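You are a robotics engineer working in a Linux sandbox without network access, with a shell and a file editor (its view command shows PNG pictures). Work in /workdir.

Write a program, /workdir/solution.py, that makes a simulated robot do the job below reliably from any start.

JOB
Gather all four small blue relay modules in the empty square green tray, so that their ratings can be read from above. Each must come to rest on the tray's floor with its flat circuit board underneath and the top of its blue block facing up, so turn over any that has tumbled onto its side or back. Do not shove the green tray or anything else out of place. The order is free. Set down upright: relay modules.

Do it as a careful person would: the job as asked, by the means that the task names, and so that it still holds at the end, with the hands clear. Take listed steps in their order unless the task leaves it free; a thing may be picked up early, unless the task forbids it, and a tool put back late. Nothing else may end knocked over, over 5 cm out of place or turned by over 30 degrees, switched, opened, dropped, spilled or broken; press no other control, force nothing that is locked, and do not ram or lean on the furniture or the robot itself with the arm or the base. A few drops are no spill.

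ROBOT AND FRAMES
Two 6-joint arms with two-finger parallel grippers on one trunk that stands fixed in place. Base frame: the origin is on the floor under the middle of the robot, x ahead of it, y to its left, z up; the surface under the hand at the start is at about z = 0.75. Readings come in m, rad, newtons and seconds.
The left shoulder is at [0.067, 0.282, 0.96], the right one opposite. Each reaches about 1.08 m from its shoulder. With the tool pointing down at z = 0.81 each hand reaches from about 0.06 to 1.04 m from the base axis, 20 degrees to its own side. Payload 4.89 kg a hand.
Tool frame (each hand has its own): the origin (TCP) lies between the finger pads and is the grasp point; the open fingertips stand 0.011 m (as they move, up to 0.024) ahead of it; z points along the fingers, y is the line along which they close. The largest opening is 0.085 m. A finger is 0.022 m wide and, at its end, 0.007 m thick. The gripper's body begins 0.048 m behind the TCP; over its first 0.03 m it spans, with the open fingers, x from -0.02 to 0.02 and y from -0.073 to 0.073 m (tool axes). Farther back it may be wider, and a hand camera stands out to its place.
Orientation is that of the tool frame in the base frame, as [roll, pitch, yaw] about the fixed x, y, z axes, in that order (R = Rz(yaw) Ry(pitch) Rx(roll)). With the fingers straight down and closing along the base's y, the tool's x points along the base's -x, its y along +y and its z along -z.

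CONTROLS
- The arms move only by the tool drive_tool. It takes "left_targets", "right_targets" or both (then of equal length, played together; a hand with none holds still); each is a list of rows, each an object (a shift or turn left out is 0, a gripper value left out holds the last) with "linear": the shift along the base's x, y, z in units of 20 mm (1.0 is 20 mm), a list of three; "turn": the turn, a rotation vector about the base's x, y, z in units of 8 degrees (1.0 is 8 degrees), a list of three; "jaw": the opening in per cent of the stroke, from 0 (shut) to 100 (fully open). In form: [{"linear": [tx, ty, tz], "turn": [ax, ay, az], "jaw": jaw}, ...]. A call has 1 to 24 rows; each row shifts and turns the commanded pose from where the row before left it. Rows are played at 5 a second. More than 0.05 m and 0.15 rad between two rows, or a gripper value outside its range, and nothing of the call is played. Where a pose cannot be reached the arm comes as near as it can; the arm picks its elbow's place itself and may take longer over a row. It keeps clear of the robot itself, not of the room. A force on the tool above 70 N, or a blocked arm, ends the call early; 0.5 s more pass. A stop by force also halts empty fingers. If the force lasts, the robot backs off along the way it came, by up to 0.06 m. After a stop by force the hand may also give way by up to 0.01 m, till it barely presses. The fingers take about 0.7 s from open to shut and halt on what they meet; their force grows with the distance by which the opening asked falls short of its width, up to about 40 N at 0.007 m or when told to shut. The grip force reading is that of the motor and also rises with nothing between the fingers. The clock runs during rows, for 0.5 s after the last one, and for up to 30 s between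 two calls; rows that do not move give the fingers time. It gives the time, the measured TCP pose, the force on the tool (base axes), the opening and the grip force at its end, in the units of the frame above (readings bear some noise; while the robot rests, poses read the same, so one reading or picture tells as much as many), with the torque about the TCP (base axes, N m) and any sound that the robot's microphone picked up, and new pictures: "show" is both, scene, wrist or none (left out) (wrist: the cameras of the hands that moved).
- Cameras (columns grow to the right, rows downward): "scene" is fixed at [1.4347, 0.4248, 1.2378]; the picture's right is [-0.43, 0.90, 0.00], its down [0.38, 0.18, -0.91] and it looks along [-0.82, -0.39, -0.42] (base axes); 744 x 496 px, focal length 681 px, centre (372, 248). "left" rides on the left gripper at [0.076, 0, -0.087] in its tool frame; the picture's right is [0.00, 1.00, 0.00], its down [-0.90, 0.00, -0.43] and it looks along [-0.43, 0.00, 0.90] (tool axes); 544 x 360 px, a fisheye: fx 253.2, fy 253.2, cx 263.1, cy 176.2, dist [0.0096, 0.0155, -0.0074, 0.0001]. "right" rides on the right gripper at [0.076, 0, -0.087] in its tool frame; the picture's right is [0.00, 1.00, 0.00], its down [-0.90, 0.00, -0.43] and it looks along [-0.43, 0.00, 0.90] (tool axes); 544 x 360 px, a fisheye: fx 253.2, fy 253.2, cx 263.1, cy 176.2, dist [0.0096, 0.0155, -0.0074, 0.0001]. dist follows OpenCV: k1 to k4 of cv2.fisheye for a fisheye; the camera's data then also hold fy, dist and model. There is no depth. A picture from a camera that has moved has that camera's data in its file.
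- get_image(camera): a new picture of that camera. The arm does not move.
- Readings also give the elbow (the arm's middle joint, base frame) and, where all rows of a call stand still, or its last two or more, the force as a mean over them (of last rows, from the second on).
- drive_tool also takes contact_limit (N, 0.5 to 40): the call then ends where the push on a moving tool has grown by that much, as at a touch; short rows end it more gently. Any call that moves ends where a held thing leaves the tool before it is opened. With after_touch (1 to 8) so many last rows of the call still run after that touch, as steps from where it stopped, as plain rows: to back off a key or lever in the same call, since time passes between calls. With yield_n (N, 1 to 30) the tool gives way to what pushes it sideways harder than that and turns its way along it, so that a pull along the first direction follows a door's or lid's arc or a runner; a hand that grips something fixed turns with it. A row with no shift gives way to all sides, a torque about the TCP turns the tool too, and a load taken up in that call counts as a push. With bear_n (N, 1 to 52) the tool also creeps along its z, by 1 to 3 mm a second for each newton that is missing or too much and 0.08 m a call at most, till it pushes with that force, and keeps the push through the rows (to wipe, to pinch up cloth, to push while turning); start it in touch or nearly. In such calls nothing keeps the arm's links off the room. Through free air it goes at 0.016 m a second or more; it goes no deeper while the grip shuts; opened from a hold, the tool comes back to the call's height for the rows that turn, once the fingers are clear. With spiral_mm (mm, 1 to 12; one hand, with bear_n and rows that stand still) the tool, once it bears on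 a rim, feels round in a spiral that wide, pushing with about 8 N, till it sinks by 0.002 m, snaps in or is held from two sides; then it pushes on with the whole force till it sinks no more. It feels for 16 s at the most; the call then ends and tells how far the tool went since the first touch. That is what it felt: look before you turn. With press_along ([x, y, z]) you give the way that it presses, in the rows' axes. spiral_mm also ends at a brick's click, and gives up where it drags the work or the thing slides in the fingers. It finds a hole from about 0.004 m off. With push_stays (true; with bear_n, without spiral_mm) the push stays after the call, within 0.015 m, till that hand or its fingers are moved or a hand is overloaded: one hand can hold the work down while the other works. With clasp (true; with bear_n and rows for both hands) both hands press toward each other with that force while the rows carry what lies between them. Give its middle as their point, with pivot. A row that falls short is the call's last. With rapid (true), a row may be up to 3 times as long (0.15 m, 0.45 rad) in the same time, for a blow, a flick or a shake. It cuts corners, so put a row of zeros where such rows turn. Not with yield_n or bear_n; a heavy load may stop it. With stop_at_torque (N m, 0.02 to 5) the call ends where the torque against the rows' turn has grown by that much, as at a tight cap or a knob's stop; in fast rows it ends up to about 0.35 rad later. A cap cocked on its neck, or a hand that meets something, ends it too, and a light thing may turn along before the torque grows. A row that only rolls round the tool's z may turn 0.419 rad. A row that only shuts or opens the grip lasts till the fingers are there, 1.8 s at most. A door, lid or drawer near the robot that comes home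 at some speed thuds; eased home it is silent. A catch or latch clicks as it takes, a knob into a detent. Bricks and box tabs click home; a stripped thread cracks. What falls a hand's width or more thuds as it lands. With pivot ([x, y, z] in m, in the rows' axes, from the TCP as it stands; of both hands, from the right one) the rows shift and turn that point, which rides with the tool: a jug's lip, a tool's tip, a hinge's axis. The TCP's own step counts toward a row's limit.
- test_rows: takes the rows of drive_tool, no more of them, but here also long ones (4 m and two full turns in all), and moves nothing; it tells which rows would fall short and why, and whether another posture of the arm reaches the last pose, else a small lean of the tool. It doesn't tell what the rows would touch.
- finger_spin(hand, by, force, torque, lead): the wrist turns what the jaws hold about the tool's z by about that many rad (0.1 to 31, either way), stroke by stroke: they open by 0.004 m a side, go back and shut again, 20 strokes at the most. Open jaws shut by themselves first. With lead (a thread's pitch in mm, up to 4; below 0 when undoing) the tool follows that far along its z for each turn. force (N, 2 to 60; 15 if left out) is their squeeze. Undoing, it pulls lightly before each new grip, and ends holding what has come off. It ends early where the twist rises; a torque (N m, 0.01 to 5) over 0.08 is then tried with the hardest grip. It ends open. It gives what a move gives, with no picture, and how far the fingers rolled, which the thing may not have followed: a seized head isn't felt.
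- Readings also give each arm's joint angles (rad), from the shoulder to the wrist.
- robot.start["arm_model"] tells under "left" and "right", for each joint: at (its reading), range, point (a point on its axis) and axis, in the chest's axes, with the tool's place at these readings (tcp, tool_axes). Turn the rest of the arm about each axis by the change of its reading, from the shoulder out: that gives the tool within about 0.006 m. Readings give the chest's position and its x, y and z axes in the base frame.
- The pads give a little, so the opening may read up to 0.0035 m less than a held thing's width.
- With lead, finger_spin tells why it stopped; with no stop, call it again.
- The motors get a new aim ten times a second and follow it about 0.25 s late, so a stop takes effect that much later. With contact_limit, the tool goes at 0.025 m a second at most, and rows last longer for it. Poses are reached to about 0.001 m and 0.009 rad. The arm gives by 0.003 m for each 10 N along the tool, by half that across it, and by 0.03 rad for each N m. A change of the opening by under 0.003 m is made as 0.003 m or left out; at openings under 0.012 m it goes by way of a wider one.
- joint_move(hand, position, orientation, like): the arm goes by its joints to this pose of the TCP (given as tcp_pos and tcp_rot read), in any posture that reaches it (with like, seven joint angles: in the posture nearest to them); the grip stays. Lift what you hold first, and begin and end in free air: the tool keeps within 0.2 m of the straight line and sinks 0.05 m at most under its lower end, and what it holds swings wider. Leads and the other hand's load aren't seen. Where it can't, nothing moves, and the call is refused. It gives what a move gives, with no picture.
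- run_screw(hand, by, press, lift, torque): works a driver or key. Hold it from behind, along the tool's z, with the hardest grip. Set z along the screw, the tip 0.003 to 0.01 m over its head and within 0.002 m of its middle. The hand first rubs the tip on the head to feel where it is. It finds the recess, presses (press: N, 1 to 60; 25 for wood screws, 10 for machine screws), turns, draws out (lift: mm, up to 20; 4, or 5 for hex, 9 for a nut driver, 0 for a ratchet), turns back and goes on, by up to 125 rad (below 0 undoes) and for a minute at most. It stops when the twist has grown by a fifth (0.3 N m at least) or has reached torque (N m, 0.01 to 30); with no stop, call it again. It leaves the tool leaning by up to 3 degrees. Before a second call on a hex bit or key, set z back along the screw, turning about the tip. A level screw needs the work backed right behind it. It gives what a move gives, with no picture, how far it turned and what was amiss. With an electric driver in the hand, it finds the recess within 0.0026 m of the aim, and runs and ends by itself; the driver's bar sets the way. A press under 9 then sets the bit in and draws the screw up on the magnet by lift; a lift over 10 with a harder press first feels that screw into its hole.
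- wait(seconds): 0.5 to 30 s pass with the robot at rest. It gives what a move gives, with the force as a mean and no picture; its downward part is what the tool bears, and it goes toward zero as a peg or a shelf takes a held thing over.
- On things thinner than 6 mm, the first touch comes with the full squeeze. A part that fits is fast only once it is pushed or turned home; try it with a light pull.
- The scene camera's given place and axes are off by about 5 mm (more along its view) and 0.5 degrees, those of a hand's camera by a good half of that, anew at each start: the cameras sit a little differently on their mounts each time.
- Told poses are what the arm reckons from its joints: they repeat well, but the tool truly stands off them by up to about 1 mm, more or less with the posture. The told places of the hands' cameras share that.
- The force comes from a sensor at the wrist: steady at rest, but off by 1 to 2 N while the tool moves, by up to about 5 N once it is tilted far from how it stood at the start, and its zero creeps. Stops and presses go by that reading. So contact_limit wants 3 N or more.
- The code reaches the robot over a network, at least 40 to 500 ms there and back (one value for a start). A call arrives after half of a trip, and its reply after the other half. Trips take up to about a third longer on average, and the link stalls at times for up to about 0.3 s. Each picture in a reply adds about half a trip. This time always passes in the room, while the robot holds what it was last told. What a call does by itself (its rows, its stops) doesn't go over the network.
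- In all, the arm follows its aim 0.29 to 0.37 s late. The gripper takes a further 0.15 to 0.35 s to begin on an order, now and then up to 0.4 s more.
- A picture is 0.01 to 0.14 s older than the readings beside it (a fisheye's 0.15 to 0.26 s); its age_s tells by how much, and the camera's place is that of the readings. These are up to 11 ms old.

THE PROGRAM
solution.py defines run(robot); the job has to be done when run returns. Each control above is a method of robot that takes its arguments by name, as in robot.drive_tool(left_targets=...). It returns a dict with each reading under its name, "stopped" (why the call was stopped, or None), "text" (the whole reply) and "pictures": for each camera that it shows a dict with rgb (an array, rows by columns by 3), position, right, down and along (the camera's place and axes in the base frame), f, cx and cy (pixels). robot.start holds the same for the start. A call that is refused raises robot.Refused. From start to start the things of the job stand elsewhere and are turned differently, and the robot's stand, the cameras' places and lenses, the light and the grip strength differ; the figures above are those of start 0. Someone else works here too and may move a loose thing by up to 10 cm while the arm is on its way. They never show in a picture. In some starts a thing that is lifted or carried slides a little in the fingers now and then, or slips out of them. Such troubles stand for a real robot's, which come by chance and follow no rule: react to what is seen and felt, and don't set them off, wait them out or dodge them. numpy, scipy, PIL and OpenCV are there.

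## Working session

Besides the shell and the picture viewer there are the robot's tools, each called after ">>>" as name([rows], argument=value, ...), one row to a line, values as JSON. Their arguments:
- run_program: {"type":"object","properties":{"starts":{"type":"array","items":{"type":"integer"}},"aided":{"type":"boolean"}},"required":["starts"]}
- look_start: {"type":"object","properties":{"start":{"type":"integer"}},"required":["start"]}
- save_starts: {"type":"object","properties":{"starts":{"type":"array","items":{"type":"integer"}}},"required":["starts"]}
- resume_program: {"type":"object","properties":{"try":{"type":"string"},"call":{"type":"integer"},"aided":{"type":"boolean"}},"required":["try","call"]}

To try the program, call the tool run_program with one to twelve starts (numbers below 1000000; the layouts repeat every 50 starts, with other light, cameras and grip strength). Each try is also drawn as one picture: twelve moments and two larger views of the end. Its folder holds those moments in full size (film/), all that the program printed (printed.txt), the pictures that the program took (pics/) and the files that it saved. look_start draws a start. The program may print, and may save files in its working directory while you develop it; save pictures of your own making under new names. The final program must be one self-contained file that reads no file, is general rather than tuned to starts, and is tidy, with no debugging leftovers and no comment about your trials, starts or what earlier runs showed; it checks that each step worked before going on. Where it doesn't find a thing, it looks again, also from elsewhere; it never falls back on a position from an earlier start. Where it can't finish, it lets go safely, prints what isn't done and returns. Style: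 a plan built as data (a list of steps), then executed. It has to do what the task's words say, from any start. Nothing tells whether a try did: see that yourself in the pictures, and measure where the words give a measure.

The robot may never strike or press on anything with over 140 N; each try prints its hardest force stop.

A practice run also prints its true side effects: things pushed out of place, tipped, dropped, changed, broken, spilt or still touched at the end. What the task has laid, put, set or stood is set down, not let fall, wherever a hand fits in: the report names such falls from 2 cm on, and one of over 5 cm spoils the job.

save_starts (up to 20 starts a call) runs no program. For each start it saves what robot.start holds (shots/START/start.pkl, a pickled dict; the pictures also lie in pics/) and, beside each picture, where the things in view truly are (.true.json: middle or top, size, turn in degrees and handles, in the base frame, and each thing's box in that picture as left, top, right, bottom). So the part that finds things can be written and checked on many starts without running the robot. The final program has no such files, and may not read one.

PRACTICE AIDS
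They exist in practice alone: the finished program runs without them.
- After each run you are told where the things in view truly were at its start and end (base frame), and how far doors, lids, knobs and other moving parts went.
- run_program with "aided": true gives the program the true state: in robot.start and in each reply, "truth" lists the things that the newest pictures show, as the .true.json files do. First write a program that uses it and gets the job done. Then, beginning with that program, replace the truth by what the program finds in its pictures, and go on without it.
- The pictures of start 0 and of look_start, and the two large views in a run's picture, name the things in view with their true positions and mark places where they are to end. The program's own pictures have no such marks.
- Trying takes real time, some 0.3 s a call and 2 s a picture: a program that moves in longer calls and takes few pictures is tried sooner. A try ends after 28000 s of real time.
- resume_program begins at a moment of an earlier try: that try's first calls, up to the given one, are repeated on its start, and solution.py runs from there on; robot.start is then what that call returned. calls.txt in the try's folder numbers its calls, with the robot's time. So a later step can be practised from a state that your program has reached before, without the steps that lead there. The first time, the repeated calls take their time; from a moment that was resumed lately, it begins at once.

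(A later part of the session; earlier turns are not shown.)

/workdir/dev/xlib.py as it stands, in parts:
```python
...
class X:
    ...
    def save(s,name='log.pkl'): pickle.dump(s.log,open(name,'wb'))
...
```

>>> run_program(starts=[1,4,9,14,15,16], aided=true)

```text
start 1: the program ran to its end; ended at 44 s after 21 calls; force stops 0; side effects: none; picture: runs/004_start1/film.png
truly, at the start (base frame, m): relay module middle [0.877, -0.283, 0.762], turned -51.0 degrees; pin tray top [0.7, 0.106, 0.752], turned -135.0 degrees; relay module middle [0.64, -0.038, 0.758], turned 155.0 degrees; relay module middle [0.702, 0.264, 0.759], turned 167.0 degrees; relay module middle [0.661, -0.067, 0.759], turned 31.0 degrees; fuse carrier middle [0.673, -0.248, 0.813], turned -135.0 degrees; pulse dial middle [0.639, -0.201, 0.805], turned to -60.0 degrees (shut -120.0, open 120.0); driver power plug middle [0.762, -0.162, 0.817], turned -135.0 degrees; fire button middle [0.663, -0.164, 0.797], slid to -0.0 (shut 0.0, open 0.002); auto switch middle [0.688, -0.139, 0.8], turned to 8.0 degrees (shut 8.0, open -8.0); coil driver middle [0.689, -0.18, 0.781], turned -135.0 degrees; arm switch middle [0.712, -0.115, 0.8], turned to 8.0 degrees (shut 8.0, open -8.0); usb cable middle [0.696, -0.389, 0.782]; pliers handle middle [0.642, -0.339, 0.755], turned to 0.0 degrees (shut 0.0, open 30.0); long-nose pliers middle [0.61, -0.351, 0.755], turned 139.0 degrees; power lead middle [0.784, -0.093, 0.788]
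truly, at the end (base frame, m): relay module middle [0.877, -0.283, 0.762], turned -51.0 degrees; pin tray top [0.7, 0.106, 0.752], turned -135.0 degrees; relay module middle [0.64, -0.038, 0.758], turned 155.0 degrees; relay module middle [0.702, 0.264, 0.759], turned 167.0 degrees; relay module middle [0.661, -0.067, 0.759], turned 31.0 degrees; paper clip middle [0.826, -0.272, 0.75], turned -135.0 degrees; driver power plug middle [0.762, -0.162, 0.817], turned -135.0 degrees; sensor wire middle [0.768, -0.392, 0.773]; sensor wire middle [0.764, -0.394, 0.773]; relay tray middle [0.952, -0.307, 0.78], turned -52.0 degrees; fuse carrier middle [0.673, -0.248, 0.813], turned -135.0 degrees; usb cable middle [0.696, -0.389, 0.782]; coil driver middle [0.689, -0.18, 0.781], turned -135.0 degrees; power lead middle [0.784, -0.093, 0.788]; auto switch middle [0.688, -0.139, 0.8], turned to 8.0 degrees (shut 8.0, open -8.0); bright copper coil middle [0.757, -0.469, 0.789], turned -11.0 degrees
truly, parts that move: pulse dial turns from -120 (shut) to 120 (open) degrees: -60 at the start, -60 to -60 on the way, -60 at the end; fire button slides from 0 (shut) to 2 (open) mm: -0 at the start, -0 to -0 on the way, -0 at the end; auto switch turns from 8 (shut) to -8 (open) degrees: 8 at the start, 8 to 8 on the way, 8 at the end; arm switch turns from 8 (shut) to -8 (open) degrees: 8 at the start, 8 to 8 on the way, 8 at the end; pliers handle turns from 0 (shut) to 30 (open) degrees: 0 at the start, 0 to 0 on the way, 0 at the end; volts dial turns from -120 (shut) to 120 (open) degrees: 0 at the start, 0 to 0 on the way, 0 at the end; supply power switch turns from 8 (shut) to -8 (open) degrees: 8 at the start, 8 to 8 on the way, 8 at the end; front long box flap turns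 from 0 (shut) to 190 (open) degrees: 229 at the start, 229 to 229 on the way, 229 at the end
2.2 left [0.42, 0.42, 0.98] [ 0.  -1.  -0.2] None
2.2 right [0.42, -0.14000000000000007, 0.98] [ 0.2 -1.   0. ] None
4.2 left [0.57, 0.42, 0.98] [ 0.5 -0.6 -0.1] None
4.2 right [0.57, -0.14000000000000007, 0.98] [ 0.3 -0.7 -0.5] None
6.1 left [0.72, 0.42, 0.98] [ 0.4 -0.2 -0.4] None
6.1 right [0.72, -0.14000000000000007, 0.98] [ 0.3 -0.2 -0.7] None
8.1 left [0.87, 0.42, 0.98] [ 0.7 -0.7  0.4] None
8.1 right [0.87, -0.14000000000000007, 0.98] [ 0.8 -0.5 -0.4] None
10.4 left [0.87, 0.14, 0.98] [ 0.2 -0.8 -0.1] None
10.4 right [0.87, -0.42000000000000004, 0.98] [ 0.4 -1.  -0.3] None
12.4 left [0.72, 0.14, 0.98] [ 0.  -0.5  0.2] None
12.4 right [0.72, -0.42000000000000004, 0.98] [-0.1 -0.5 -0.8] None
14.4 left [0.57, 0.14, 0.98] [ 0.  -0.2 -0.5] None
14.4 right [0.57, -0.42000000000000004, 0.98] [ 0.1 -0.4 -0.2] None
16.5 left [0.42, 0.14, 0.98] [-0.1 -0.2  0.2] None
16.5 right [0.42, -0.42000000000000004, 0.98] [ 0.4  0.  -0.5] None
{(0.877, -0.283, 0.762): {'name': 'relay module', 'centre': [0.877, -0.283, 0.762], 'size': [0.017, 0.039, 0.018], 'yaw': -51.0, 'tilt': 0, 'foot_top_z': [0.753, 0.771]}, (0.64, -0.038, 0.758): {'name': 'relay module', 'centre': [0.64, -0.038, 0.758], 'size': [0.017, 0.039, 0.018], 'yaw': 155.0, 'tilt': 94, 'foot_top_z': [0.749, 0.768]}, (0.702, 0.264, 0.759): {'name': 'relay module', 'centre': [0.702, 0.264, 0.759], 'size': [0.017, 0.039, 0.018], 'yaw': 167.0, 'tilt': 0, 'foot_top_z': [0.75, 0.768]}, (0.661, -0.067, 0.759): {'name': 'relay module', 'centre': [0.661, -0.067, 0.759], 'size': [0.017, 0.039, 0.018], 'yaw': 31.0, 'tilt': 0, 'foot_top_z': [0.75, 0.768]}}
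19.3 left [0.702, 0.334, 0.89] [-0.5 -0.2  0. ] None
21.1 left [0.702, 0.194, 0.89] [ 0.  -1.4  0.5] None
23.0 left [0.8119999999999999, 0.264, 0.89] [-0.1 -0.8  0.4] None
25.5 left [0.64, 0.03200000000000001, 0.89] [-0.5 -1.2  0.5] None
27.2 left [0.64, -0.10800000000000001, 0.89] [-0.2 -0.9  0.5] None
28.9 left [0.75, -0.038, 0.89] [-0.3 -0.7  0.1] None
30.6 left [0.661, 0.0030000000000000027, 0.89] [-0.1 -1.3  0.2] None
32.3 left [0.661, -0.137, 0.89] [-0.5 -0.6  0.1] None
34.0 left [0.771, -0.067, 0.89] [-0.4 -1.2  0.3] None
37.6 left [0.5, 0.42, 0.98] [-0.9 -1.1 -0.2] None
40.9 right [0.877, -0.21299999999999997, 0.89] [-0.8 -0.7 -0.5] None
42.6 right [0.877, -0.353, 0.89] [ 0.2 -1.2 -0.1] None
44.1 right [0.837, -0.283, 0.89] [-0.1 -0.7 -0.3] None

start 4: the program ran to its end; ended at 50 s after 21 calls; force stops 0; side effects: none; picture: runs/004_start4/film.png
truly, at the start (base frame, m): relay module middle [0.841, -0.248, 0.762], turned -51.0 degrees; pin tray top [0.665, 0.141, 0.752], turned -135.0 degrees; relay module middle [0.606, 0.011, 0.758], turned -139.0 degrees; relay module middle [0.882, 0.31, 0.759], turned -70.0 degrees; relay module middle [0.407, 0.023, 0.759], turned -31.0 degrees; coil lead middle [0.715, -0.473, 0.818]; usb cable middle [0.661, -0.354, 0.782]; fuse carrier middle [0.637, -0.213, 0.813], turned -135.0 degrees; sensor wire middle [0.729, -0.359, 0.773]; sensor wire middle [0.732, -0.357, 0.773]; bright copper coil middle [0.722, -0.434, 0.789], turned -11.0 degrees; pliers handle middle [0.607, -0.303, 0.755], turned to 0.0 degrees (shut 0.0, open 30.0); long-nose pliers middle [0.575, -0.315, 0.755], turned 139.0 degrees; sensor wire middle [0.726, -0.504, 0.78]; charcoal track curve middle [0.596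, -0.471, 0.783], turned -135.0 degrees; sensor wire middle [0.728, -0.505, 0.779]
truly, at the end (base frame, m): relay module middle [0.841, -0.248, 0.762], turned -51.0 degrees; pin tray top [0.665, 0.141, 0.752], turned -135.0 degrees; relay module middle [0.606, 0.011, 0.758], turned -139.0 degrees; relay module middle [0.882, 0.31, 0.759], turned -70.0 degrees; relay module middle [0.407, 0.023, 0.759], turned -31.0 degrees; paper clip middle [0.791, -0.237, 0.75], turned -135.0 degrees; driver power plug middle [0.726, -0.127, 0.817], turned -135.0 degrees; sensor wire middle [0.732, -0.357, 0.773]; sensor wire middle [0.729, -0.359, 0.773]; relay tray middle [0.917, -0.272, 0.78], turned -52.0 degrees; fuse carrier middle [0.637, -0.213, 0.813], turned -135.0 degrees; usb cable middle [0.661, -0.354, 0.782]; coil driver middle [0.654, -0.145, 0.781], turned -135.0 degrees; power lead middle [0.748, -0.058, 0.788]; auto switch middle [0.652, -0.104, 0.8], turned to 8.0 degrees (shut 8.0, open -8.0); bright copper coil middle [0.722, -0.434, 0.789], turned -11.0 degrees
truly, parts that move: pliers handle turns from 0 (shut) to 30 (open) degrees: 0 at the start, 0 to 0 on the way, 0 at the end; pulse dial turns from -120 (shut) to 120 (open) degrees: -60 at the start, -60 to -60 on the way, -60 at the end; fire button slides from 0 (shut) to 2 (open) mm: -0 at the start, -0 to -0 on the way, -0 at the end; auto switch turns from 8 (shut) to -8 (open) degrees: 8 at the start, 8 to 8 on the way, 8 at the end; arm switch turns from 8 (shut) to -8 (open) degrees: 8 at the start, 8 to 8 on the way, 8 at the end; volts dial turns from -120 (shut) to 120 (open) degrees: 0 at the start, 0 to 0 on the way, 0 at the end; front long box flap turns from 0 (shut) to 190 (open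) degrees: 229 at the start, 229 to 229 on the way, 229 at the end; supply power switch turns from 8 (shut) to -8 (open) degrees: 8 at the start, 8 to 8 on the way, 8 at the end
2.6 left [0.42, 0.42, 0.98] [ 0.4 -1.  -1.1] None
2.6 right [0.42, -0.14000000000000007, 0.98] [ 0.  -0.3 -0.5] None
4.8 left [0.57, 0.42, 0.98] [ 0.1 -0.5 -0.1] None
4.8 right [0.57, -0.14000000000000007, 0.98] [ 0.2 -0.5 -0.2] None
7.1 left [0.72, 0.42, 0.98] [ 0.1 -0.2 -0.1] None
7.1 right [0.72, -0.14000000000000007, 0.98] [ 0.  -0.3 -0.1] None
9.3 left [0.87, 0.42, 0.98] [-0.3 -0.6 -0.4] None
9.3 right [0.87, -0.14000000000000007, 0.98] [ 0.2  0.  -0.1] None
12.0 left [0.87, 0.14, 0.98] [-0.3 -0.5  0. ] None
12.0 right [0.87, -0.42000000000000004, 0.98] [ 0.  -0.2 -0.2] None
14.2 left [0.72, 0.14, 0.98] [-0.5  0.1 -0.3] None
14.2 right [0.72, -0.42000000000000004, 0.98] [-0.2 -0.1 -0.2] None
16.4 left [0.57, 0.14, 0.98] [ 0.   0.1 -0.6] None
16.4 right [0.57, -0.42000000000000004, 0.98] [ 0.3 -0.4  0. ] None
18.6 left [0.42, 0.14, 0.98] [-0.3  0.   0. ] None
18.6 right [0.42, -0.42000000000000004, 0.98] [ 0.4 -0.3 -0.9] None
{(0.841, -0.248, 0.762): {'name': 'relay module', 'centre': [0.841, -0.248, 0.762], 'size': [0.017, 0.039, 0.018], 'yaw': -51.0, 'tilt': 0, 'foot_top_z': [0.753, 0.771]}, (0.606, 0.011, 0.758): {'name': 'relay module', 'centre': [0.606, 0.011, 0.758], 'size': [0.017, 0.039, 0.018], 'yaw': -139.0, 'tilt': 94, 'foot_top_z': [0.749, 0.768]}, (0.882, 0.31, 0.759): {'name': 'relay module', 'centre': [0.882, 0.31, 0.759], 'size': [0.017, 0.039, 0.018], 'yaw': -70.0, 'tilt': 0, 'foot_top_z': [0.75, 0.768]}, (0.407, 0.023, 0.759): {'name': 'relay module', 'centre': [0.407, 0.023, 0.759], 'size': [0.017, 0.039, 0.018], 'yaw': -31.0, 'tilt': 0, 'foot_top_z': [0.75, 0.768]}}
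22.4 left [0.882, 0.38, 0.89] [ 0.  -0.2 -0.7] None
24.3 left [0.882, 0.24, 0.89] [ 0.1 -0.1 -0.9] None
26.1 left [0.842, 0.31, 0.89] [-0.7 -0.2  0. ] None
29.6 left [0.407, 0.093, 0.89] [ 0.1 -0.2 -0.3] None
31.5 left [0.407, -0.04700000000000001, 0.89] [ 0.  -0.3 -0.2] None
33.3 left [0.517, 0.023, 0.89] [ 0.6 -0.4 -0.5] None
35.2 left [0.606, 0.081, 0.89] [ 0.6  0.1 -0.5] None
37.1 left [0.606, -0.05900000000000001, 0.89] [ 0.1 -0.6  0.1] None
39.1 left [0.716, 0.011, 0.89] [ 0.7 -0.6 -0.3] None
42.4 left [0.5, 0.42, 0.98] [ 0.8 -0.8  0. ] None
45.7 right [0.841, -0.178, 0.89] [-0.1 -0.5 -0.5] None
47.7 right [0.841, -0.318, 0.89] [ 0.2 -0.7 -0.3] None
49.4 right [0.8009999999999999, -0.248, 0.89] [-0.3 -0.1 -0.3] None

start 9: the program ran to its end; ended at 41 s after 21 calls; force stops 0; side effects: none; picture: runs/004_start9/film.png
truly, at the start (base frame, m): relay module middle [0.876, -0.283, 0.762], turned -51.0 degrees; pin tray top [0.7, 0.106, 0.752], turned -135.0 degrees; relay module middle [0.649, -0.009, 0.758], turned 161.0 degrees; relay module middle [0.757, 0.002, 0.759], turned 95.0 degrees; relay module middle [0.493, -0.142, 0.759], turned 109.0 degrees; fuse carrier middle [0.672, -0.248, 0.813], turned -135.0 degrees; usb cable middle [0.696, -0.389, 0.782]; coil lead middle [0.751, -0.509, 0.818]; sensor wire middle [0.764, -0.394, 0.773]; sensor wire middle [0.768, -0.392, 0.773]; bright copper coil middle [0.757, -0.47, 0.789], turned -11.0 degrees; two-pin connector middle [0.677, -0.381, 0.752], turned -136.0 degrees; pliers handle middle [0.642, -0.339, 0.755], turned to 0.0 degrees (shut 0.0, open 30.0); long-nose pliers middle [0.61, -0.351, 0.755], turned 139.0 degrees; charcoal track curve middle [0.631, -0.507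, 0.783], turned -135.0 degrees; pulse dial middle [0.639, -0.201, 0.805], turned to -60.0 degrees (shut -120.0, open 120.0)
truly, at the end (base frame, m): relay module middle [0.876, -0.283, 0.762], turned -51.0 degrees; pin tray top [0.7, 0.106, 0.752], turned -135.0 degrees; relay module middle [0.649, -0.009, 0.758], turned 161.0 degrees; relay module middle [0.757, 0.002, 0.759], turned 95.0 degrees; relay module middle [0.493, -0.142, 0.759], turned 109.0 degrees; paper clip middle [0.826, -0.272, 0.75], turned -135.0 degrees; driver power plug middle [0.762, -0.162, 0.817], turned -135.0 degrees; sensor wire middle [0.768, -0.392, 0.773]; sensor wire middle [0.764, -0.394, 0.773]; relay tray middle [0.952, -0.307, 0.78], turned -52.0 degrees; fuse carrier middle [0.672, -0.248, 0.813], turned -135.0 degrees; usb cable middle [0.696, -0.389, 0.782]; coil driver middle [0.689, -0.18, 0.781], turned -135.0 degrees; power lead middle [0.784, -0.093, 0.788]; auto switch middle [0.688, -0.139, 0.8], turned to 8.0 degrees (shut 8.0, open -8.0); bright copper coil middle [0.757, -0.47, 0.789], turned -11.0 degrees
truly, parts that move: pliers handle turns from 0 (shut) to 30 (open) degrees: 0 at the start, 0 to 0 on the way, 0 at the end; pulse dial turns from -120 (shut) to 120 (open) degrees: -60 at the start, -60 to -60 on the way, -60 at the end; fire button slides from 0 (shut) to 2 (open) mm: -0 at the start, -0 to -0 on the way, -0 at the end; auto switch turns from 8 (shut) to -8 (open) degrees: 8 at the start, 8 to 8 on the way, 8 at the end; arm switch turns from 8 (shut) to -8 (open) degrees: 8 at the start, 8 to 8 on the way, 8 at the end; volts dial turns from -120 (shut) to 120 (open) degrees: 0 at the start, 0 to 0 on the way, 0 at the end; supply power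 switch turns from 8 (shut) to -8 (open) degrees: 8 at the start, 8 to 8 on the way, 8 at the end; front long box flap turns from 0 (shut) to 190 (open) degrees: 229 at the start, 229 to 229 on the way, 229 at the end
2.5 left [0.42, 0.42, 0.98] [-0.4 -0.4  0.1] None
2.5 right [0.42, -0.14000000000000007, 0.98] [-0.4 -0.8 -0.2] None
4.3 left [0.57, 0.42, 0.98] [0.  0.7 0. ] None
4.3 right [0.57, -0.14000000000000007, 0.98] [-0.4 -0.3 -0.6] None
6.0 left [0.72, 0.42, 0.98] [-0.2  0.4 -0.3] None
6.0 right [0.72, -0.14000000000000007, 0.98] [ 0.1 -0.2 -0.6] None
8.0 left [0.87, 0.42, 0.98] [-0.1  0.1  0.7] None
8.0 right [0.87, -0.14000000000000007, 0.98] [-0.3 -0.7 -0.3] None
10.2 left [0.87, 0.14, 0.98] [-0.5 -0.5 -0.4] None
10.2 right [0.87, -0.42000000000000004, 0.98] [-0.1 -0.1 -0.2] None
12.0 left [0.72, 0.14, 0.98] [-1.1  0.2  0. ] None
12.0 right [0.72, -0.42000000000000004, 0.98] [-0.4 -0.1 -0.1] None
13.8 left [0.57, 0.14, 0.98] [-0.3  0.5 -0.2] None
13.8 right [0.57, -0.42000000000000004, 0.98] [-0.5 -0.5 -0.4] None
15.6 left [0.42, 0.14, 0.98] [-0.4  0.1  0.1] None
15.6 right [0.42, -0.42000000000000004, 0.98] [-0.4 -0.2 -0.6] None
{(0.876, -0.283, 0.762): {'name': 'relay module', 'centre': [0.876, -0.283, 0.762], 'size': [0.017, 0.039, 0.018], 'yaw': -51.0, 'tilt': 0, 'foot_top_z': [0.753, 0.771]}, (0.649, -0.009, 0.758): {'name': 'relay module', 'centre': [0.649, -0.009, 0.758], 'size': [0.017, 0.039, 0.018], 'yaw': 161.0, 'tilt': 94, 'foot_top_z': [0.749, 0.768]}, (0.757, 0.002, 0.759): {'name': 'relay module', 'centre': [0.757, 0.002, 0.759], 'size': [0.017, 0.039, 0.018], 'yaw': 95.0, 'tilt': 0, 'foot_top_z': [0.75, 0.768]}, (0.493, -0.142, 0.759): {'name': 'relay module', 'centre': [0.493, -0.142, 0.759], 'size': [0.017, 0.039, 0.018], 'yaw': 109.0, 'tilt':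 0, 'foot_top_z': [0.75, 0.768]}}
18.1 left [0.757, 0.07200000000000001, 0.89] [-0.7  0.3  0.8] None
19.7 left [0.757, -0.068, 0.89] [-0.4  0.2  0.6] None
21.3 left [0.867, 0.002, 0.89] [-0.5  0.4  0.6] None
23.5 left [0.649, 0.061000000000000006, 0.89] [-0.6 -0.   0.6] None
25.0 left [0.649, -0.079, 0.89] [-0.7 -0.5  0.6] None
26.5 left [0.759, -0.009, 0.89] [-0.2  0.   0.5] None
28.7 left [0.493, -0.07199999999999998, 0.89] [-0.4 -0.1  0.7] None
30.2 left [0.493, -0.212, 0.89] [ 0.1 -0.5 -0.1] None
31.8 left [0.603, -0.142, 0.89] [ 0.6 -0.2  0.9] None
35.3 left [0.5, 0.42, 0.98] [ 0.2 -0.8  0.4] None
38.4 right [0.876, -0.21299999999999997, 0.89] [-0.3 -0.8 -0.7] None
39.9 right [0.876, -0.353, 0.89] [-0.6 -0.9  0. ] None
41.3 right [0.836, -0.283, 0.89] [ 0.  -0.6 -0.1] None

start 14: the program ran to its end; ended at 55 s after 21 calls; force stops 0; side effects: none; picture: runs/004_start14/film.png
truly, at the start (base frame, m): relay module middle [0.876, -0.283, 0.762], turned -51.0 degrees; pin tray top [0.7, 0.106, 0.752], turned -135.0 degrees; relay module middle [0.642, -0.025, 0.758], turned -139.0 degrees; relay module middle [1.045, 0.324, 0.759], turned -101.0 degrees; relay module middle [0.381, -0.097, 0.759], turned -63.0 degrees; pin tray middle [0.7, 0.106, 0.76], turned -135.0 degrees; taped coil middle [0.552, -0.625, 0.789], turned -98.0 degrees; sensor wire middle [0.617, -0.646, 0.792]; sensor wire middle [0.616, -0.659, 0.791]; speckled track curve middle [0.589, -0.759, 0.787], turned -135.0 degrees; sensor wire middle [0.496, -0.428, 0.754]; sensor wire middle [0.504, -0.428, 0.755]; volts dial middle [0.857, 0.0, 0.805], turned to 0.0 degrees (shut -120.0, open 120.0); charcoal track curve middle [0.631, -0.507, 0.783], turned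 -135.0 degrees; arm switch middle [0.712, -0.115, 0.8], turned to 8.0 degrees (shut 8.0, open -8.0); coil lead middle [0.524, -0.415, 0.754]
truly, at the end (base frame, m): relay module middle [0.876, -0.283, 0.762], turned -51.0 degrees; pin tray top [0.7, 0.106, 0.752], turned -135.0 degrees; relay module middle [0.642, -0.025, 0.758], turned -139.0 degrees; relay module middle [1.045, 0.324, 0.759], turned -101.0 degrees; relay module middle [0.381, -0.097, 0.759], turned -63.0 degrees; paper clip middle [0.826, -0.272, 0.75], turned -135.0 degrees; driver power plug middle [0.762, -0.162, 0.817], turned -135.0 degrees; sensor wire middle [0.768, -0.392, 0.773]; sensor wire middle [0.764, -0.394, 0.773]; relay tray middle [0.952, -0.307, 0.78], turned -52.0 degrees; fuse carrier middle [0.672, -0.248, 0.813], turned -135.0 degrees; usb cable middle [0.696, -0.389, 0.782]; coil driver middle [0.689, -0.18, 0.781], turned -135.0 degrees; power lead middle [0.784, -0.093, 0.788]; auto switch middle [0.688, -0.139, 0.8], turned to 8.0 degrees (shut 8.0, open -8.0); bright copper coil middle [0.757, -0.47, 0.789], turned -11.0 degrees
truly, parts that move: volts dial turns from -120 (shut) to 120 (open) degrees: 0 at the start, 0 to 0 on the way, 0 at the end; arm switch turns from 8 (shut) to -8 (open) degrees: 8 at the start, 8 to 8 on the way, 8 at the end; pulse dial turns from -120 (shut) to 120 (open) degrees: -60 at the start, -60 to -60 on the way, -60 at the end; fire button slides from 0 (shut) to 2 (open) mm: -0 at the start, -0 to -0 on the way, -0 at the end; auto switch turns from 8 (shut) to -8 (open) degrees: 8 at the start, 8 to 8 on the way, 8 at the end; pliers handle turns from 0 (shut) to 30 (open) degrees: 0 at the start, 0 to 0 on the way, 0 at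 the end; supply power switch turns from 8 (shut) to -8 (open) degrees: 8 at the start, 8 to 8 on the way, 8 at the end; front long box flap turns from 0 (shut) to 190 (open) degrees: 229 at the start, 229 to 229 on the way, 229 at the end
3.3 left [0.42, 0.42, 0.98] [-0.2 -0.3 -0.3] None
3.3 right [0.42, -0.14000000000000007, 0.98] [ 0.2  0.3 -0.1] None
5.7 left [0.57, 0.42, 0.98] [ 0.  -0.4  0.3] None
5.7 right [0.57, -0.14000000000000007, 0.98] [ 0.5 -0.4  0.1] None
8.2 left [0.72, 0.42, 0.98] [-0.3 -0.6  0.4] None
8.2 right [0.72, -0.14000000000000007, 0.98] [ 0.4 -0.5 -0.3] None
10.6 left [0.87, 0.42, 0.98] [-0.2 -0.7 -0.3] None
10.6 right [0.87, -0.14000000000000007, 0.98] [ 0.  -0.8 -0.1] None
13.6 left [0.87, 0.14, 0.98] [-0.2 -1.1  0.7] None
13.6 right [0.87, -0.42000000000000004, 0.98] [ 0.  -1.1 -0.4] None
16.0 left [0.72, 0.14, 0.98] [ 0.  -0.9 -0.1] None
16.0 right [0.72, -0.42000000000000004, 0.98] [ 0.6 -1.   0.3] None
18.5 left [0.57, 0.14, 0.98] [ 0.2 -0.4  0.2] None
18.5 right [0.57, -0.42000000000000004, 0.98] [ 0.6 -0.6 -0.2] None
20.9 left [0.42, 0.14, 0.98] [-0.3 -0.7  0.1] None
20.9 right [0.42, -0.42000000000000004, 0.98] [ 0.8 -0.4 -0.4] None
{(0.876, -0.283, 0.762): {'name': 'relay module', 'centre': [0.876, -0.283, 0.762], 'size': [0.017, 0.039, 0.018], 'yaw': -51.0, 'tilt': 0, 'foot_top_z': [0.753, 0.771]}, (0.642, -0.025, 0.758): {'name': 'relay module', 'centre': [0.642, -0.025, 0.758], 'size': [0.017, 0.039, 0.018], 'yaw': -139.0, 'tilt': 94, 'foot_top_z': [0.749, 0.768]}, (1.045, 0.324, 0.759): {'name': 'relay module', 'centre': [1.045, 0.324, 0.759], 'size': [0.017, 0.039, 0.018], 'yaw': -101.0, 'tilt': 0, 'foot_top_z': [0.75, 0.768]}, (0.381, -0.097, 0.759): {'name': 'relay module', 'centre': [0.381, -0.097, 0.759], 'size': [0.017, 0.039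, 0.018], 'yaw': -63.0, 'tilt': 0, 'foot_top_z': [0.75, 0.768]}}
25.2 left [0.94, 0.394, 0.89] [ 0.2 -1.   0.1] None
27.5 left [0.94, 0.254, 0.89] [ 0.  -1.4  0.6] None
29.4 left [0.8999999999999999, 0.324, 0.89] [-0.4 -1.4  0.9] None
32.4 left [0.642, 0.045000000000000005, 0.89] [ 0.  -1.2  0.7] None
34.5 left [0.642, -0.095, 0.89] [ 0.  -1.3 -0.1] None
36.5 left [0.752, -0.025, 0.89] [ 0.4 -1.7 -0.2] None
39.5 left [0.381, -0.026999999999999996, 0.89] [ 0.1 -1.3  0.3] None
41.6 left [0.381, -0.167, 0.89] [-0.1 -1.4 -0.4] None
43.6 left [0.491, -0.097, 0.89] [ 0.3 -1.2  0.6] None
47.2 left [0.5, 0.42, 0.98] [-0.1 -1.   0.6] None
50.7 right [0.876, -0.21299999999999997, 0.89] [ 0.5 -0.4 -0.2] None
52.8 right [0.876, -0.353, 0.89] [ 1.1 -1.  -0.3] None
54.6 right [0.836, -0.283, 0.89] [ 0.5 -0.7 -0.1] None

start 15: the program ran to its end; ended at 49 s after 21 calls; force stops 0; side effects: none; picture: runs/004_start15/film.png
truly, at the start (base frame, m): relay module middle [0.806, -0.212, 0.762], turned -51.0 degrees; pin tray top [0.629, 0.177, 0.752], turned -135.0 degrees; relay module middle [0.571, 0.046, 0.758], turned -139.0 degrees; relay module middle [0.779, 0.114, 0.759], turned -38.0 degrees; relay module middle [0.309, -0.025, 0.759], turned -19.0 degrees; steel ball middle [0.478, -0.579, 0.798], turned -135.0 degrees; taped coil middle [0.482, -0.555, 0.789], turned -98.0 degrees; sensor wire middle [0.545, -0.588, 0.791]; sensor wire middle [0.546, -0.576, 0.792]; speckled track curve middle [0.518, -0.689, 0.787], turned -135.0 degrees; jumper wire middle [0.621, -0.569, 0.796]; jumper wire middle [0.633, -0.587, 0.799]; jumper wire middle [0.636, -0.575, 0.791]; pin tray middle [0.629, 0.177, 0.76], turned -135.0 degrees; controller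 board middle [0.603, -0.548, 0.757], turned 5.0 degrees; charcoal track curve middle [0.56, -0.436, 0.783], turned -135.0 degrees
truly, at the end (base frame, m): relay module middle [0.806, -0.212, 0.762], turned -51.0 degrees; relay module middle [0.571, 0.046, 0.758], turned -139.0 degrees; relay module middle [0.779, 0.114, 0.759], turned -38.0 degrees; relay module middle [0.309, -0.025, 0.759], turned -19.0 degrees; paper clip middle [0.756, -0.202, 0.75], turned -135.0 degrees; driver power plug middle [0.691, -0.091, 0.817], turned -135.0 degrees; sensor wire middle [0.697, -0.322, 0.773]; sensor wire middle [0.694, -0.324, 0.773]; relay tray middle [0.881, -0.236, 0.78], turned -52.0 degrees; fuse carrier middle [0.602, -0.177, 0.813], turned -135.0 degrees; usb cable middle [0.625, -0.319, 0.782]; coil driver middle [0.619, -0.11, 0.781], turned -135.0 degrees; power lead middle [0.713, -0.022, 0.788]; auto switch middle [0.617, -0.068, 0.8], turned to 8.0 degrees (shut 8.0, open -8.0); arm switch middle [0.641, -0.044, 0.8], turned to 8.0 degrees (shut 8.0, open -8.0); bright copper coil middle [0.686, -0.399, 0.789], turned -11.0 degrees
truly, parts that move: pulse dial turns from -120 (shut) to 120 (open) degrees: -60 at the start, -60 to -60 on the way, -60 at the end; fire button slides from 0 (shut) to 2 (open) mm: -0 at the start, -0 to -0 on the way, -0 at the end; auto switch turns from 8 (shut) to -8 (open) degrees: 8 at the start, 8 to 8 on the way, 8 at the end; pliers handle turns from 0 (shut) to 30 (open) degrees: 0 at the start, 0 to 0 on the way, 0 at the end; arm switch turns from 8 (shut) to -8 (open) degrees: 8 at the start, 8 to 8 on the way, 8 at the end; front long box flap turns from 0 (shut) to 190 (open) degrees: 229 at the start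, 229 to 229 on the way, 229 at the end; heat dial turns from -120 (shut) to 120 (open) degrees: -60 at the start, -60 to -60 on the way, -60 at the end; soldering station heater switch turns from 8 (shut) to -8 (open) degrees: 8 at the start, 8 to 8 on the way, 8 at the end
3.0 left [0.42, 0.42, 0.98] [-0.8  0.7  0.1] None
3.0 right [0.42, -0.14000000000000007, 0.98] [-0.3  0.3 -0.2] None
5.4 left [0.57, 0.42, 0.98] [-0.2  0.3  0.2] None
5.4 right [0.57, -0.14000000000000007, 0.98] [ 0.   0.1 -0.5] None
7.6 left [0.72, 0.42, 0.98] [-0.3  0.  -0.2] None
7.6 right [0.72, -0.14000000000000007, 0.98] [ 0.6 -0.5 -0.8] None
9.8 left [0.87, 0.42, 0.98] [-0.9  0.4  0. ] None
9.8 right [0.87, -0.14000000000000007, 0.98] [ 0.2 -0.4 -0.4] None
12.4 left [0.87, 0.14, 0.98] [-0.5  0.2 -0.3] None
12.4 right [0.87, -0.42000000000000004, 0.98] [ 0.1 -0.7 -0.3] None
14.7 left [0.72, 0.14, 0.98] [-0.5  0.  -0.3] None
14.7 right [0.72, -0.42000000000000004, 0.98] [ 0.6 -0.2  0.4] None
16.8 left [0.57, 0.14, 0.98] [ 0.   0.7 -0.2] None
16.8 right [0.57, -0.42000000000000004, 0.98] [0.3 0.  0.3] None
19.1 left [0.42, 0.14, 0.98] [-0.2  0.3 -0.1] None
19.1 right [0.42, -0.42000000000000004, 0.98] [-0.2 -0.5 -0.3] None
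{(0.806, -0.212, 0.762): {'name': 'relay module', 'centre': [0.806, -0.212, 0.762], 'size': [0.017, 0.039, 0.018], 'yaw': -51.0, 'tilt': 0, 'foot_top_z': [0.753, 0.771]}, (0.571, 0.046, 0.758): {'name': 'relay module', 'centre': [0.571, 0.046, 0.758], 'size': [0.017, 0.039, 0.018], 'yaw': -139.0, 'tilt': 94, 'foot_top_z': [0.749, 0.768]}, (0.779, 0.114, 0.759): {'name': 'relay module', 'centre': [0.779, 0.114, 0.759], 'size': [0.017, 0.039, 0.018], 'yaw': -38.0, 'tilt': 0, 'foot_top_z': [0.75, 0.768]}, (0.309, -0.025, 0.759): {'name': 'relay module', 'centre': [0.309, -0.025, 0.759], 'size': [0.017, 0.039, 0.018], 'yaw': -19.0, 'tilt': 0, 'foot_top_z': [0.75, 0.768]}}
22.1 left [0.779, 0.184, 0.89] [-0.5  0.7 -0.1] None
23.9 left [0.779, 0.044, 0.89] [-0.4 -0.1 -0.3] None
25.8 left [0.889, 0.114, 0.89] [-0.9  0.2  0. ] None
28.5 left [0.571, 0.116, 0.89] [ 0.4 -0.2  0.4] None
30.4 left [0.571, -0.024000000000000007, 0.89] [ 0.   0.  -0.1] None
32.2 left [0.6809999999999999, 0.046, 0.89] [ 0.  -0.1  0.5] None
35.1 left [0.309, 0.045000000000000005, 0.89] [0.  0.5 0.3] None
37.0 left [0.309, -0.095, 0.89] [-0.3 -0.3  0.2] None
38.8 left [0.419, -0.025, 0.89] [0.1 0.3 0.4] None
42.1 left [0.5, 0.42, 0.98] [-0.3 -0.1  0.4] None
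45.6 right [0.806, -0.142, 0.89] [-0.2  0.6 -0.3] None
47.5 right [0.806, -0.28200000000000003, 0.89] [ 0.1 -0.1 -0.2] None
49.2 right [0.766, -0.212, 0.89] [0.5 0.4 0.2] None

start 16: the program ran to its end; ended at 46 s after 21 calls; force stops 0; side effects: none; picture: runs/004_start16/film.png
truly, at the start (base frame, m): relay module middle [0.806, -0.212, 0.762], turned -51.0 degrees; pin tray top [0.629, 0.177, 0.752], turned -135.0 degrees; relay module middle [0.571, 0.046, 0.758], turned -139.0 degrees; relay module middle [0.626, 0.059, 0.759], turned 33.0 degrees; relay module middle [0.544, 0.214, 0.759], turned 112.0 degrees; steel ball middle [0.478, -0.579, 0.798], turned -135.0 degrees; coil lead middle [0.448, -0.531, 0.796]; taped coil middle [0.482, -0.555, 0.789], turned -98.0 degrees; speckled track curve middle [0.518, -0.689, 0.787], turned -135.0 degrees; pin tray middle [0.629, 0.177, 0.76], turned -135.0 degrees; jumper wire middle [0.621, -0.569, 0.796]; jumper wire middle [0.633, -0.587, 0.799]; jumper wire middle [0.636, -0.575, 0.791]; charcoal track curve middle [0.56, -0.436, 0.783], turned -135.0 degrees; controller board middle [0.603, -0.548, 0.757], turned 5.0 degrees; usb plug middle [0.598, -0.494, 0.759], turned 5.0 degrees
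truly, at the end (base frame, m): relay module middle [0.806, -0.212, 0.762], turned -51.0 degrees; pin tray top [0.629, 0.177, 0.752], turned -135.0 degrees; relay module middle [0.571, 0.046, 0.758], turned -139.0 degrees; relay module middle [0.626, 0.059, 0.759], turned 33.0 degrees; relay module middle [0.544, 0.214, 0.759], turned 112.0 degrees; paper clip middle [0.756, -0.202, 0.75], turned -135.0 degrees; driver power plug middle [0.691, -0.091, 0.817], turned -135.0 degrees; sensor wire middle [0.697, -0.322, 0.773]; sensor wire middle [0.694, -0.324, 0.773]; relay tray middle [0.881, -0.236, 0.78], turned -52.0 degrees; fuse carrier middle [0.602, -0.177, 0.813], turned -135.0 degrees; usb cable middle [0.625, -0.319, 0.782]; coil driver middle [0.619, -0.11, 0.781], turned -135.0 degrees; power lead middle [0.713, -0.022, 0.788]; auto switch middle [0.617, -0.068, 0.8], turned to 8.0 degrees (shut 8.0, open -8.0); bright copper coil middle [0.686, -0.399, 0.789], turned -11.0 degrees
truly, parts that move: pulse dial turns from -120 (shut) to 120 (open) degrees: -60 at the start, -60 to -60 on the way, -60 at the end; fire button slides from 0 (shut) to 2 (open) mm: -0 at the start, -0 to -0 on the way, -0 at the end; auto switch turns from 8 (shut) to -8 (open) degrees: 8 at the start, 8 to 8 on the way, 8 at the end; pliers handle turns from 0 (shut) to 30 (open) degrees: 0 at the start, 0 to 0 on the way, 0 at the end; arm switch turns from 8 (shut) to -8 (open) degrees: 8 at the start, 8 to 8 on the way, 8 at the end; front long box flap turns from 0 (shut) to 190 (open) degrees: 229 at the start, 229 to 229 on the way, 229 at the end; heat dial turns from -120 (shut) to 120 (open) degrees: -60 at the start, -60 to -60 on the way, -60 at the end; soldering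 station heater switch turns from 8 (shut) to -8 (open) degrees: 8 at the start, 8 to 8 on the way, 8 at the end
2.9 left [0.42, 0.42, 0.98] [ 0.2 -0.8  0. ] None
2.9 right [0.42, -0.14000000000000007, 0.98] [-0.4 -0.4 -0.1] None
4.9 left [0.57, 0.42, 0.98] [ 0.1 -0.4 -0.1] None
4.9 right [0.57, -0.14000000000000007, 0.98] [-0.1 -0.1 -0.7] None
7.0 left [0.72, 0.42, 0.98] [-0.2 -0.6  0. ] None
7.0 right [0.72, -0.14000000000000007, 0.98] [-0.1 -0.5 -1. ] None
8.9 left [0.87, 0.42, 0.98] [-0.2 -0.8  0. ] None
8.9 right [0.87, -0.14000000000000007, 0.98] [-0.3  0.1 -0.5] None
11.5 left [0.87, 0.14, 0.98] [ 0.2 -0.8 -0.2] None
11.5 right [0.87, -0.42000000000000004, 0.98] [-0.6 -0.9 -0.5] None
13.4 left [0.72, 0.14, 0.98] [-0.5 -0.7  0.3] None
13.4 right [0.72, -0.42000000000000004, 0.98] [-0.3 -0.5 -0.3] None
15.4 left [0.57, 0.14, 0.98] [-0.2  0.2  0.1] None
15.4 right [0.57, -0.42000000000000004, 0.98] [-0.6 -0.6 -0.5] None
17.4 left [0.42, 0.14, 0.98] [ 0.3 -0.4  0.1] None
17.4 right [0.42, -0.42000000000000004, 0.98] [ 0.  -0.1 -1.1] None
{(0.806, -0.212, 0.762): {'name': 'relay module', 'centre': [0.806, -0.212, 0.762], 'size': [0.017, 0.039, 0.018], 'yaw': -51.0, 'tilt': 0, 'foot_top_z': [0.753, 0.771]}, (0.571, 0.046, 0.758): {'name': 'relay module', 'centre': [0.571, 0.046, 0.758], 'size': [0.017, 0.039, 0.018], 'yaw': -139.0, 'tilt': 94, 'foot_top_z': [0.749, 0.768]}, (0.626, 0.059, 0.759): {'name': 'relay module', 'centre': [0.626, 0.059, 0.759], 'size': [0.017, 0.039, 0.018], 'yaw': 33.0, 'tilt': 0, 'foot_top_z': [0.75, 0.768]}, (0.544, 0.214, 0.759): {'name': 'relay module', 'centre': [0.544, 0.214, 0.759], 'size': [0.017, 0.039, 0.018], 'yaw': 112.0, 'tilt': 0, 'foot_top_z': [0.75, 0.768]}}
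19.5 left [0.544, 0.28400000000000003, 0.89] [-0.1 -0.7  0.2] None
21.2 left [0.544, 0.144, 0.89] [-0.6 -0.7 -0.1] None
22.8 left [0.654, 0.214, 0.89] [ 0.1 -0.4  0.2] None
24.3 left [0.626, 0.129, 0.89] [ 0.  -1.3  0.2] None
26.0 left [0.626, -0.01100000000000001, 0.89] [-0.4 -0.9  0.4] None
27.6 left [0.736, 0.059, 0.89] [ 0.2 -0.9 -0.1] None
29.5 left [0.571, 0.116, 0.89] [-0.5 -0.7  0.2] None
32.0 left [0.571, -0.024000000000000007, 0.89] [-0.2  0.1 -0.1] None
34.5 left [0.6809999999999999, 0.046, 0.89] [ 0.  -0.6  0.4] None
37.4 left [0.5, 0.42, 0.98] [-0.8 -1.1  0.1] None
41.4 right [0.806, -0.142, 0.89] [ 1.3 -0.7 -1.2] None
43.9 right [0.806, -0.28200000000000003, 0.89] [ 0.   0.3 -0.8] None
45.4 right [0.766, -0.212, 0.89] [ 0.   0.  -0.1] None
```

```bash
cd /workdir; ls runs; cat runs/*start14/printed.txt | cut -c1-420
```

```text
002_start0
003_start0
004_start1
004_start14
004_start15
004_start16
004_start4
004_start9
3.3 left [0.42, 0.42, 0.98] [-0.2 -0.3 -0.3] None
3.3 right [0.42, -0.14000000000000007, 0.98] [ 0.2  0.3 -0.1] None
5.7 left [0.57, 0.42, 0.98] [ 0.  -0.4  0.3] None
5.7 right [0.57, -0.14000000000000007, 0.98] [ 0.5 -0.4  0.1] None
8.2 left [0.72, 0.42, 0.98] [-0.3 -0.6  0.4] None
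8.2 right [0.72, -0.14000000000000007, 0.98] [ 0.4 -0.5 -0.3] None
10.6 left [0.87, 0.42, 0.98] [-0.2 -0.7 -0.3] None
10.6 right [0.87, -0.14000000000000007, 0.98] [ 0.  -0.8 -0.1] None
13.6 left [0.87, 0.14, 0.98] [-0.2 -1.1  0.7] None
13.6 right [0.87, -0.42000000000000004, 0.98] [ 0.  -1.1 -0.4] None
16.0 left [0.72, 0.14, 0.98] [ 0.  -0.9 -0.1] None
16.0 right [0.72, -0.42000000000000004, 0.98] [ 0.6 -1.   0.3] None
18.5 left [0.57, 0.14, 0.98] [ 0.2 -0.4  0.2] None
18.5 right [0.57, -0.42000000000000004, 0.98] [ 0.6 -0.6 -0.2] None
20.9 left [0.42, 0.14, 0.98] [-0.3 -0.7  0.1] None
20.9 right [0.42, -0.42000000000000004, 0.98] [ 0.8 -0.4 -0.4] None
{(0.876, -0.283, 0.762): {'name': 'relay module', 'centre': [0.876, -0.283, 0.762], 'size': [0.017, 0.039, 0.018], 'yaw': -51.0, 'tilt': 0, 'foot_top_z': [0.753, 0.771]}, (0.642, -0.025, 0.758): {'name': 'relay module', 'centre': [0.642, -0.025, 0.758], 'size': [0.017, 0.039, 0.018], 'yaw': -139.0, 'tilt': 94, 'foot_top_z': [0.749, 0.768]}, (1.045, 0.324, 0.759): {'name': 'relay module', 'centre': [1.045, 0.324, 0.75
25.2 left [0.94, 0.394, 0.89] [ 0.2 -1.   0.1] None
27.5 left [0.94, 0.254, 0.89] [ 0.  -1.4  0.6] None
29.4 left [0.8999999999999999, 0.324, 0.89] [-0.4 -1.4  0.9] None
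32.4 left [0.642, 0.045000000000000005, 0.89] [ 0.  -1.2  0.7] None
34.5 left [0.642, -0.095, 0.89] [ 0.  -1.3 -0.1] None
36.5 left [0.752, -0.025, 0.89] [ 0.4 -1.7 -0.2] None
39.5 left [0.381, -0.026999999999999996, 0.89] [ 0.1 -1.3  0.3] None
41.6 left [0.381, -0.167, 0.89] [-0.1 -1.4 -0.4] None
43.6 left [0.491, -0.097, 0.89] [ 0.3 -1.2  0.6] None
47.2 left [0.5, 0.42, 0.98] [-0.1 -1.   0.6] None
50.7 right [0.876, -0.21299999999999997, 0.89] [ 0.5 -0.4 -0.2] None
52.8 right [0.876, -0.353, 0.89] [ 1.1 -1.  -0.3] None
54.6 right [0.836, -0.283, 0.89] [ 0.5 -0.7 -0.1] None
```

```bash
cd /workdir; cat > dev/data.py <<'E'
import pickle,numpy as np,glob
from PIL import Image
STARTS=[1,4,9,14,15,16]
def load(s):
    L=pickle.load(open(f'/workdir/runs/004_start{s}/log.pkl','rb'))
    out=[];tr={}
    for r in L:
        for c,p in r['pictures'].items():
            p=dict(p);p['hand']=c;p['tag']=r['tag'];p['reading']={k:v for k,v in r.items() if k not in('pictures','truth')};out.append(p)
        for t in r['truth']:
            tr[(t['name'],tuple(t.get('centre',t.get('top'))))]=t
    return out,list(tr.values())
def montage(ims,cols,path,scale=1):
    h=max(i.shape[0] for i in ims);w=max(i.shape[1] for i in ims)
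    rows=-(-len(ims)//cols)
    M=np.zeros((h*rows,w*cols,3),np.uint8)
    for i,im in enumerate(ims):
        if im.ndim==2: im=np.dstack([im]*3)
        M[h*(i//cols):h*(i//cols)+im.shape[0],w*(i%cols):w*(i%cols)+im.shape[1]]=im
    I=Image.fromarray(M)
    if scale!=1: I=I.resize((int(I.width*scale),int(I.height*scale)),Image.BICUBIC)
    I.save('/workdir/pics/'+path)
E
cd dev; python3 -c "
from data import *
ims=[]
for s,idx in zip(STARTS,[(10,22),(8,16),(10,16),(6,16),(14,17),(12,16)]):
    P,_=load(s)
    ims+=[P[i]['rgb'] for i in idx]
montage(ims,3,'a.png')
"
```

```text
(no output)
```

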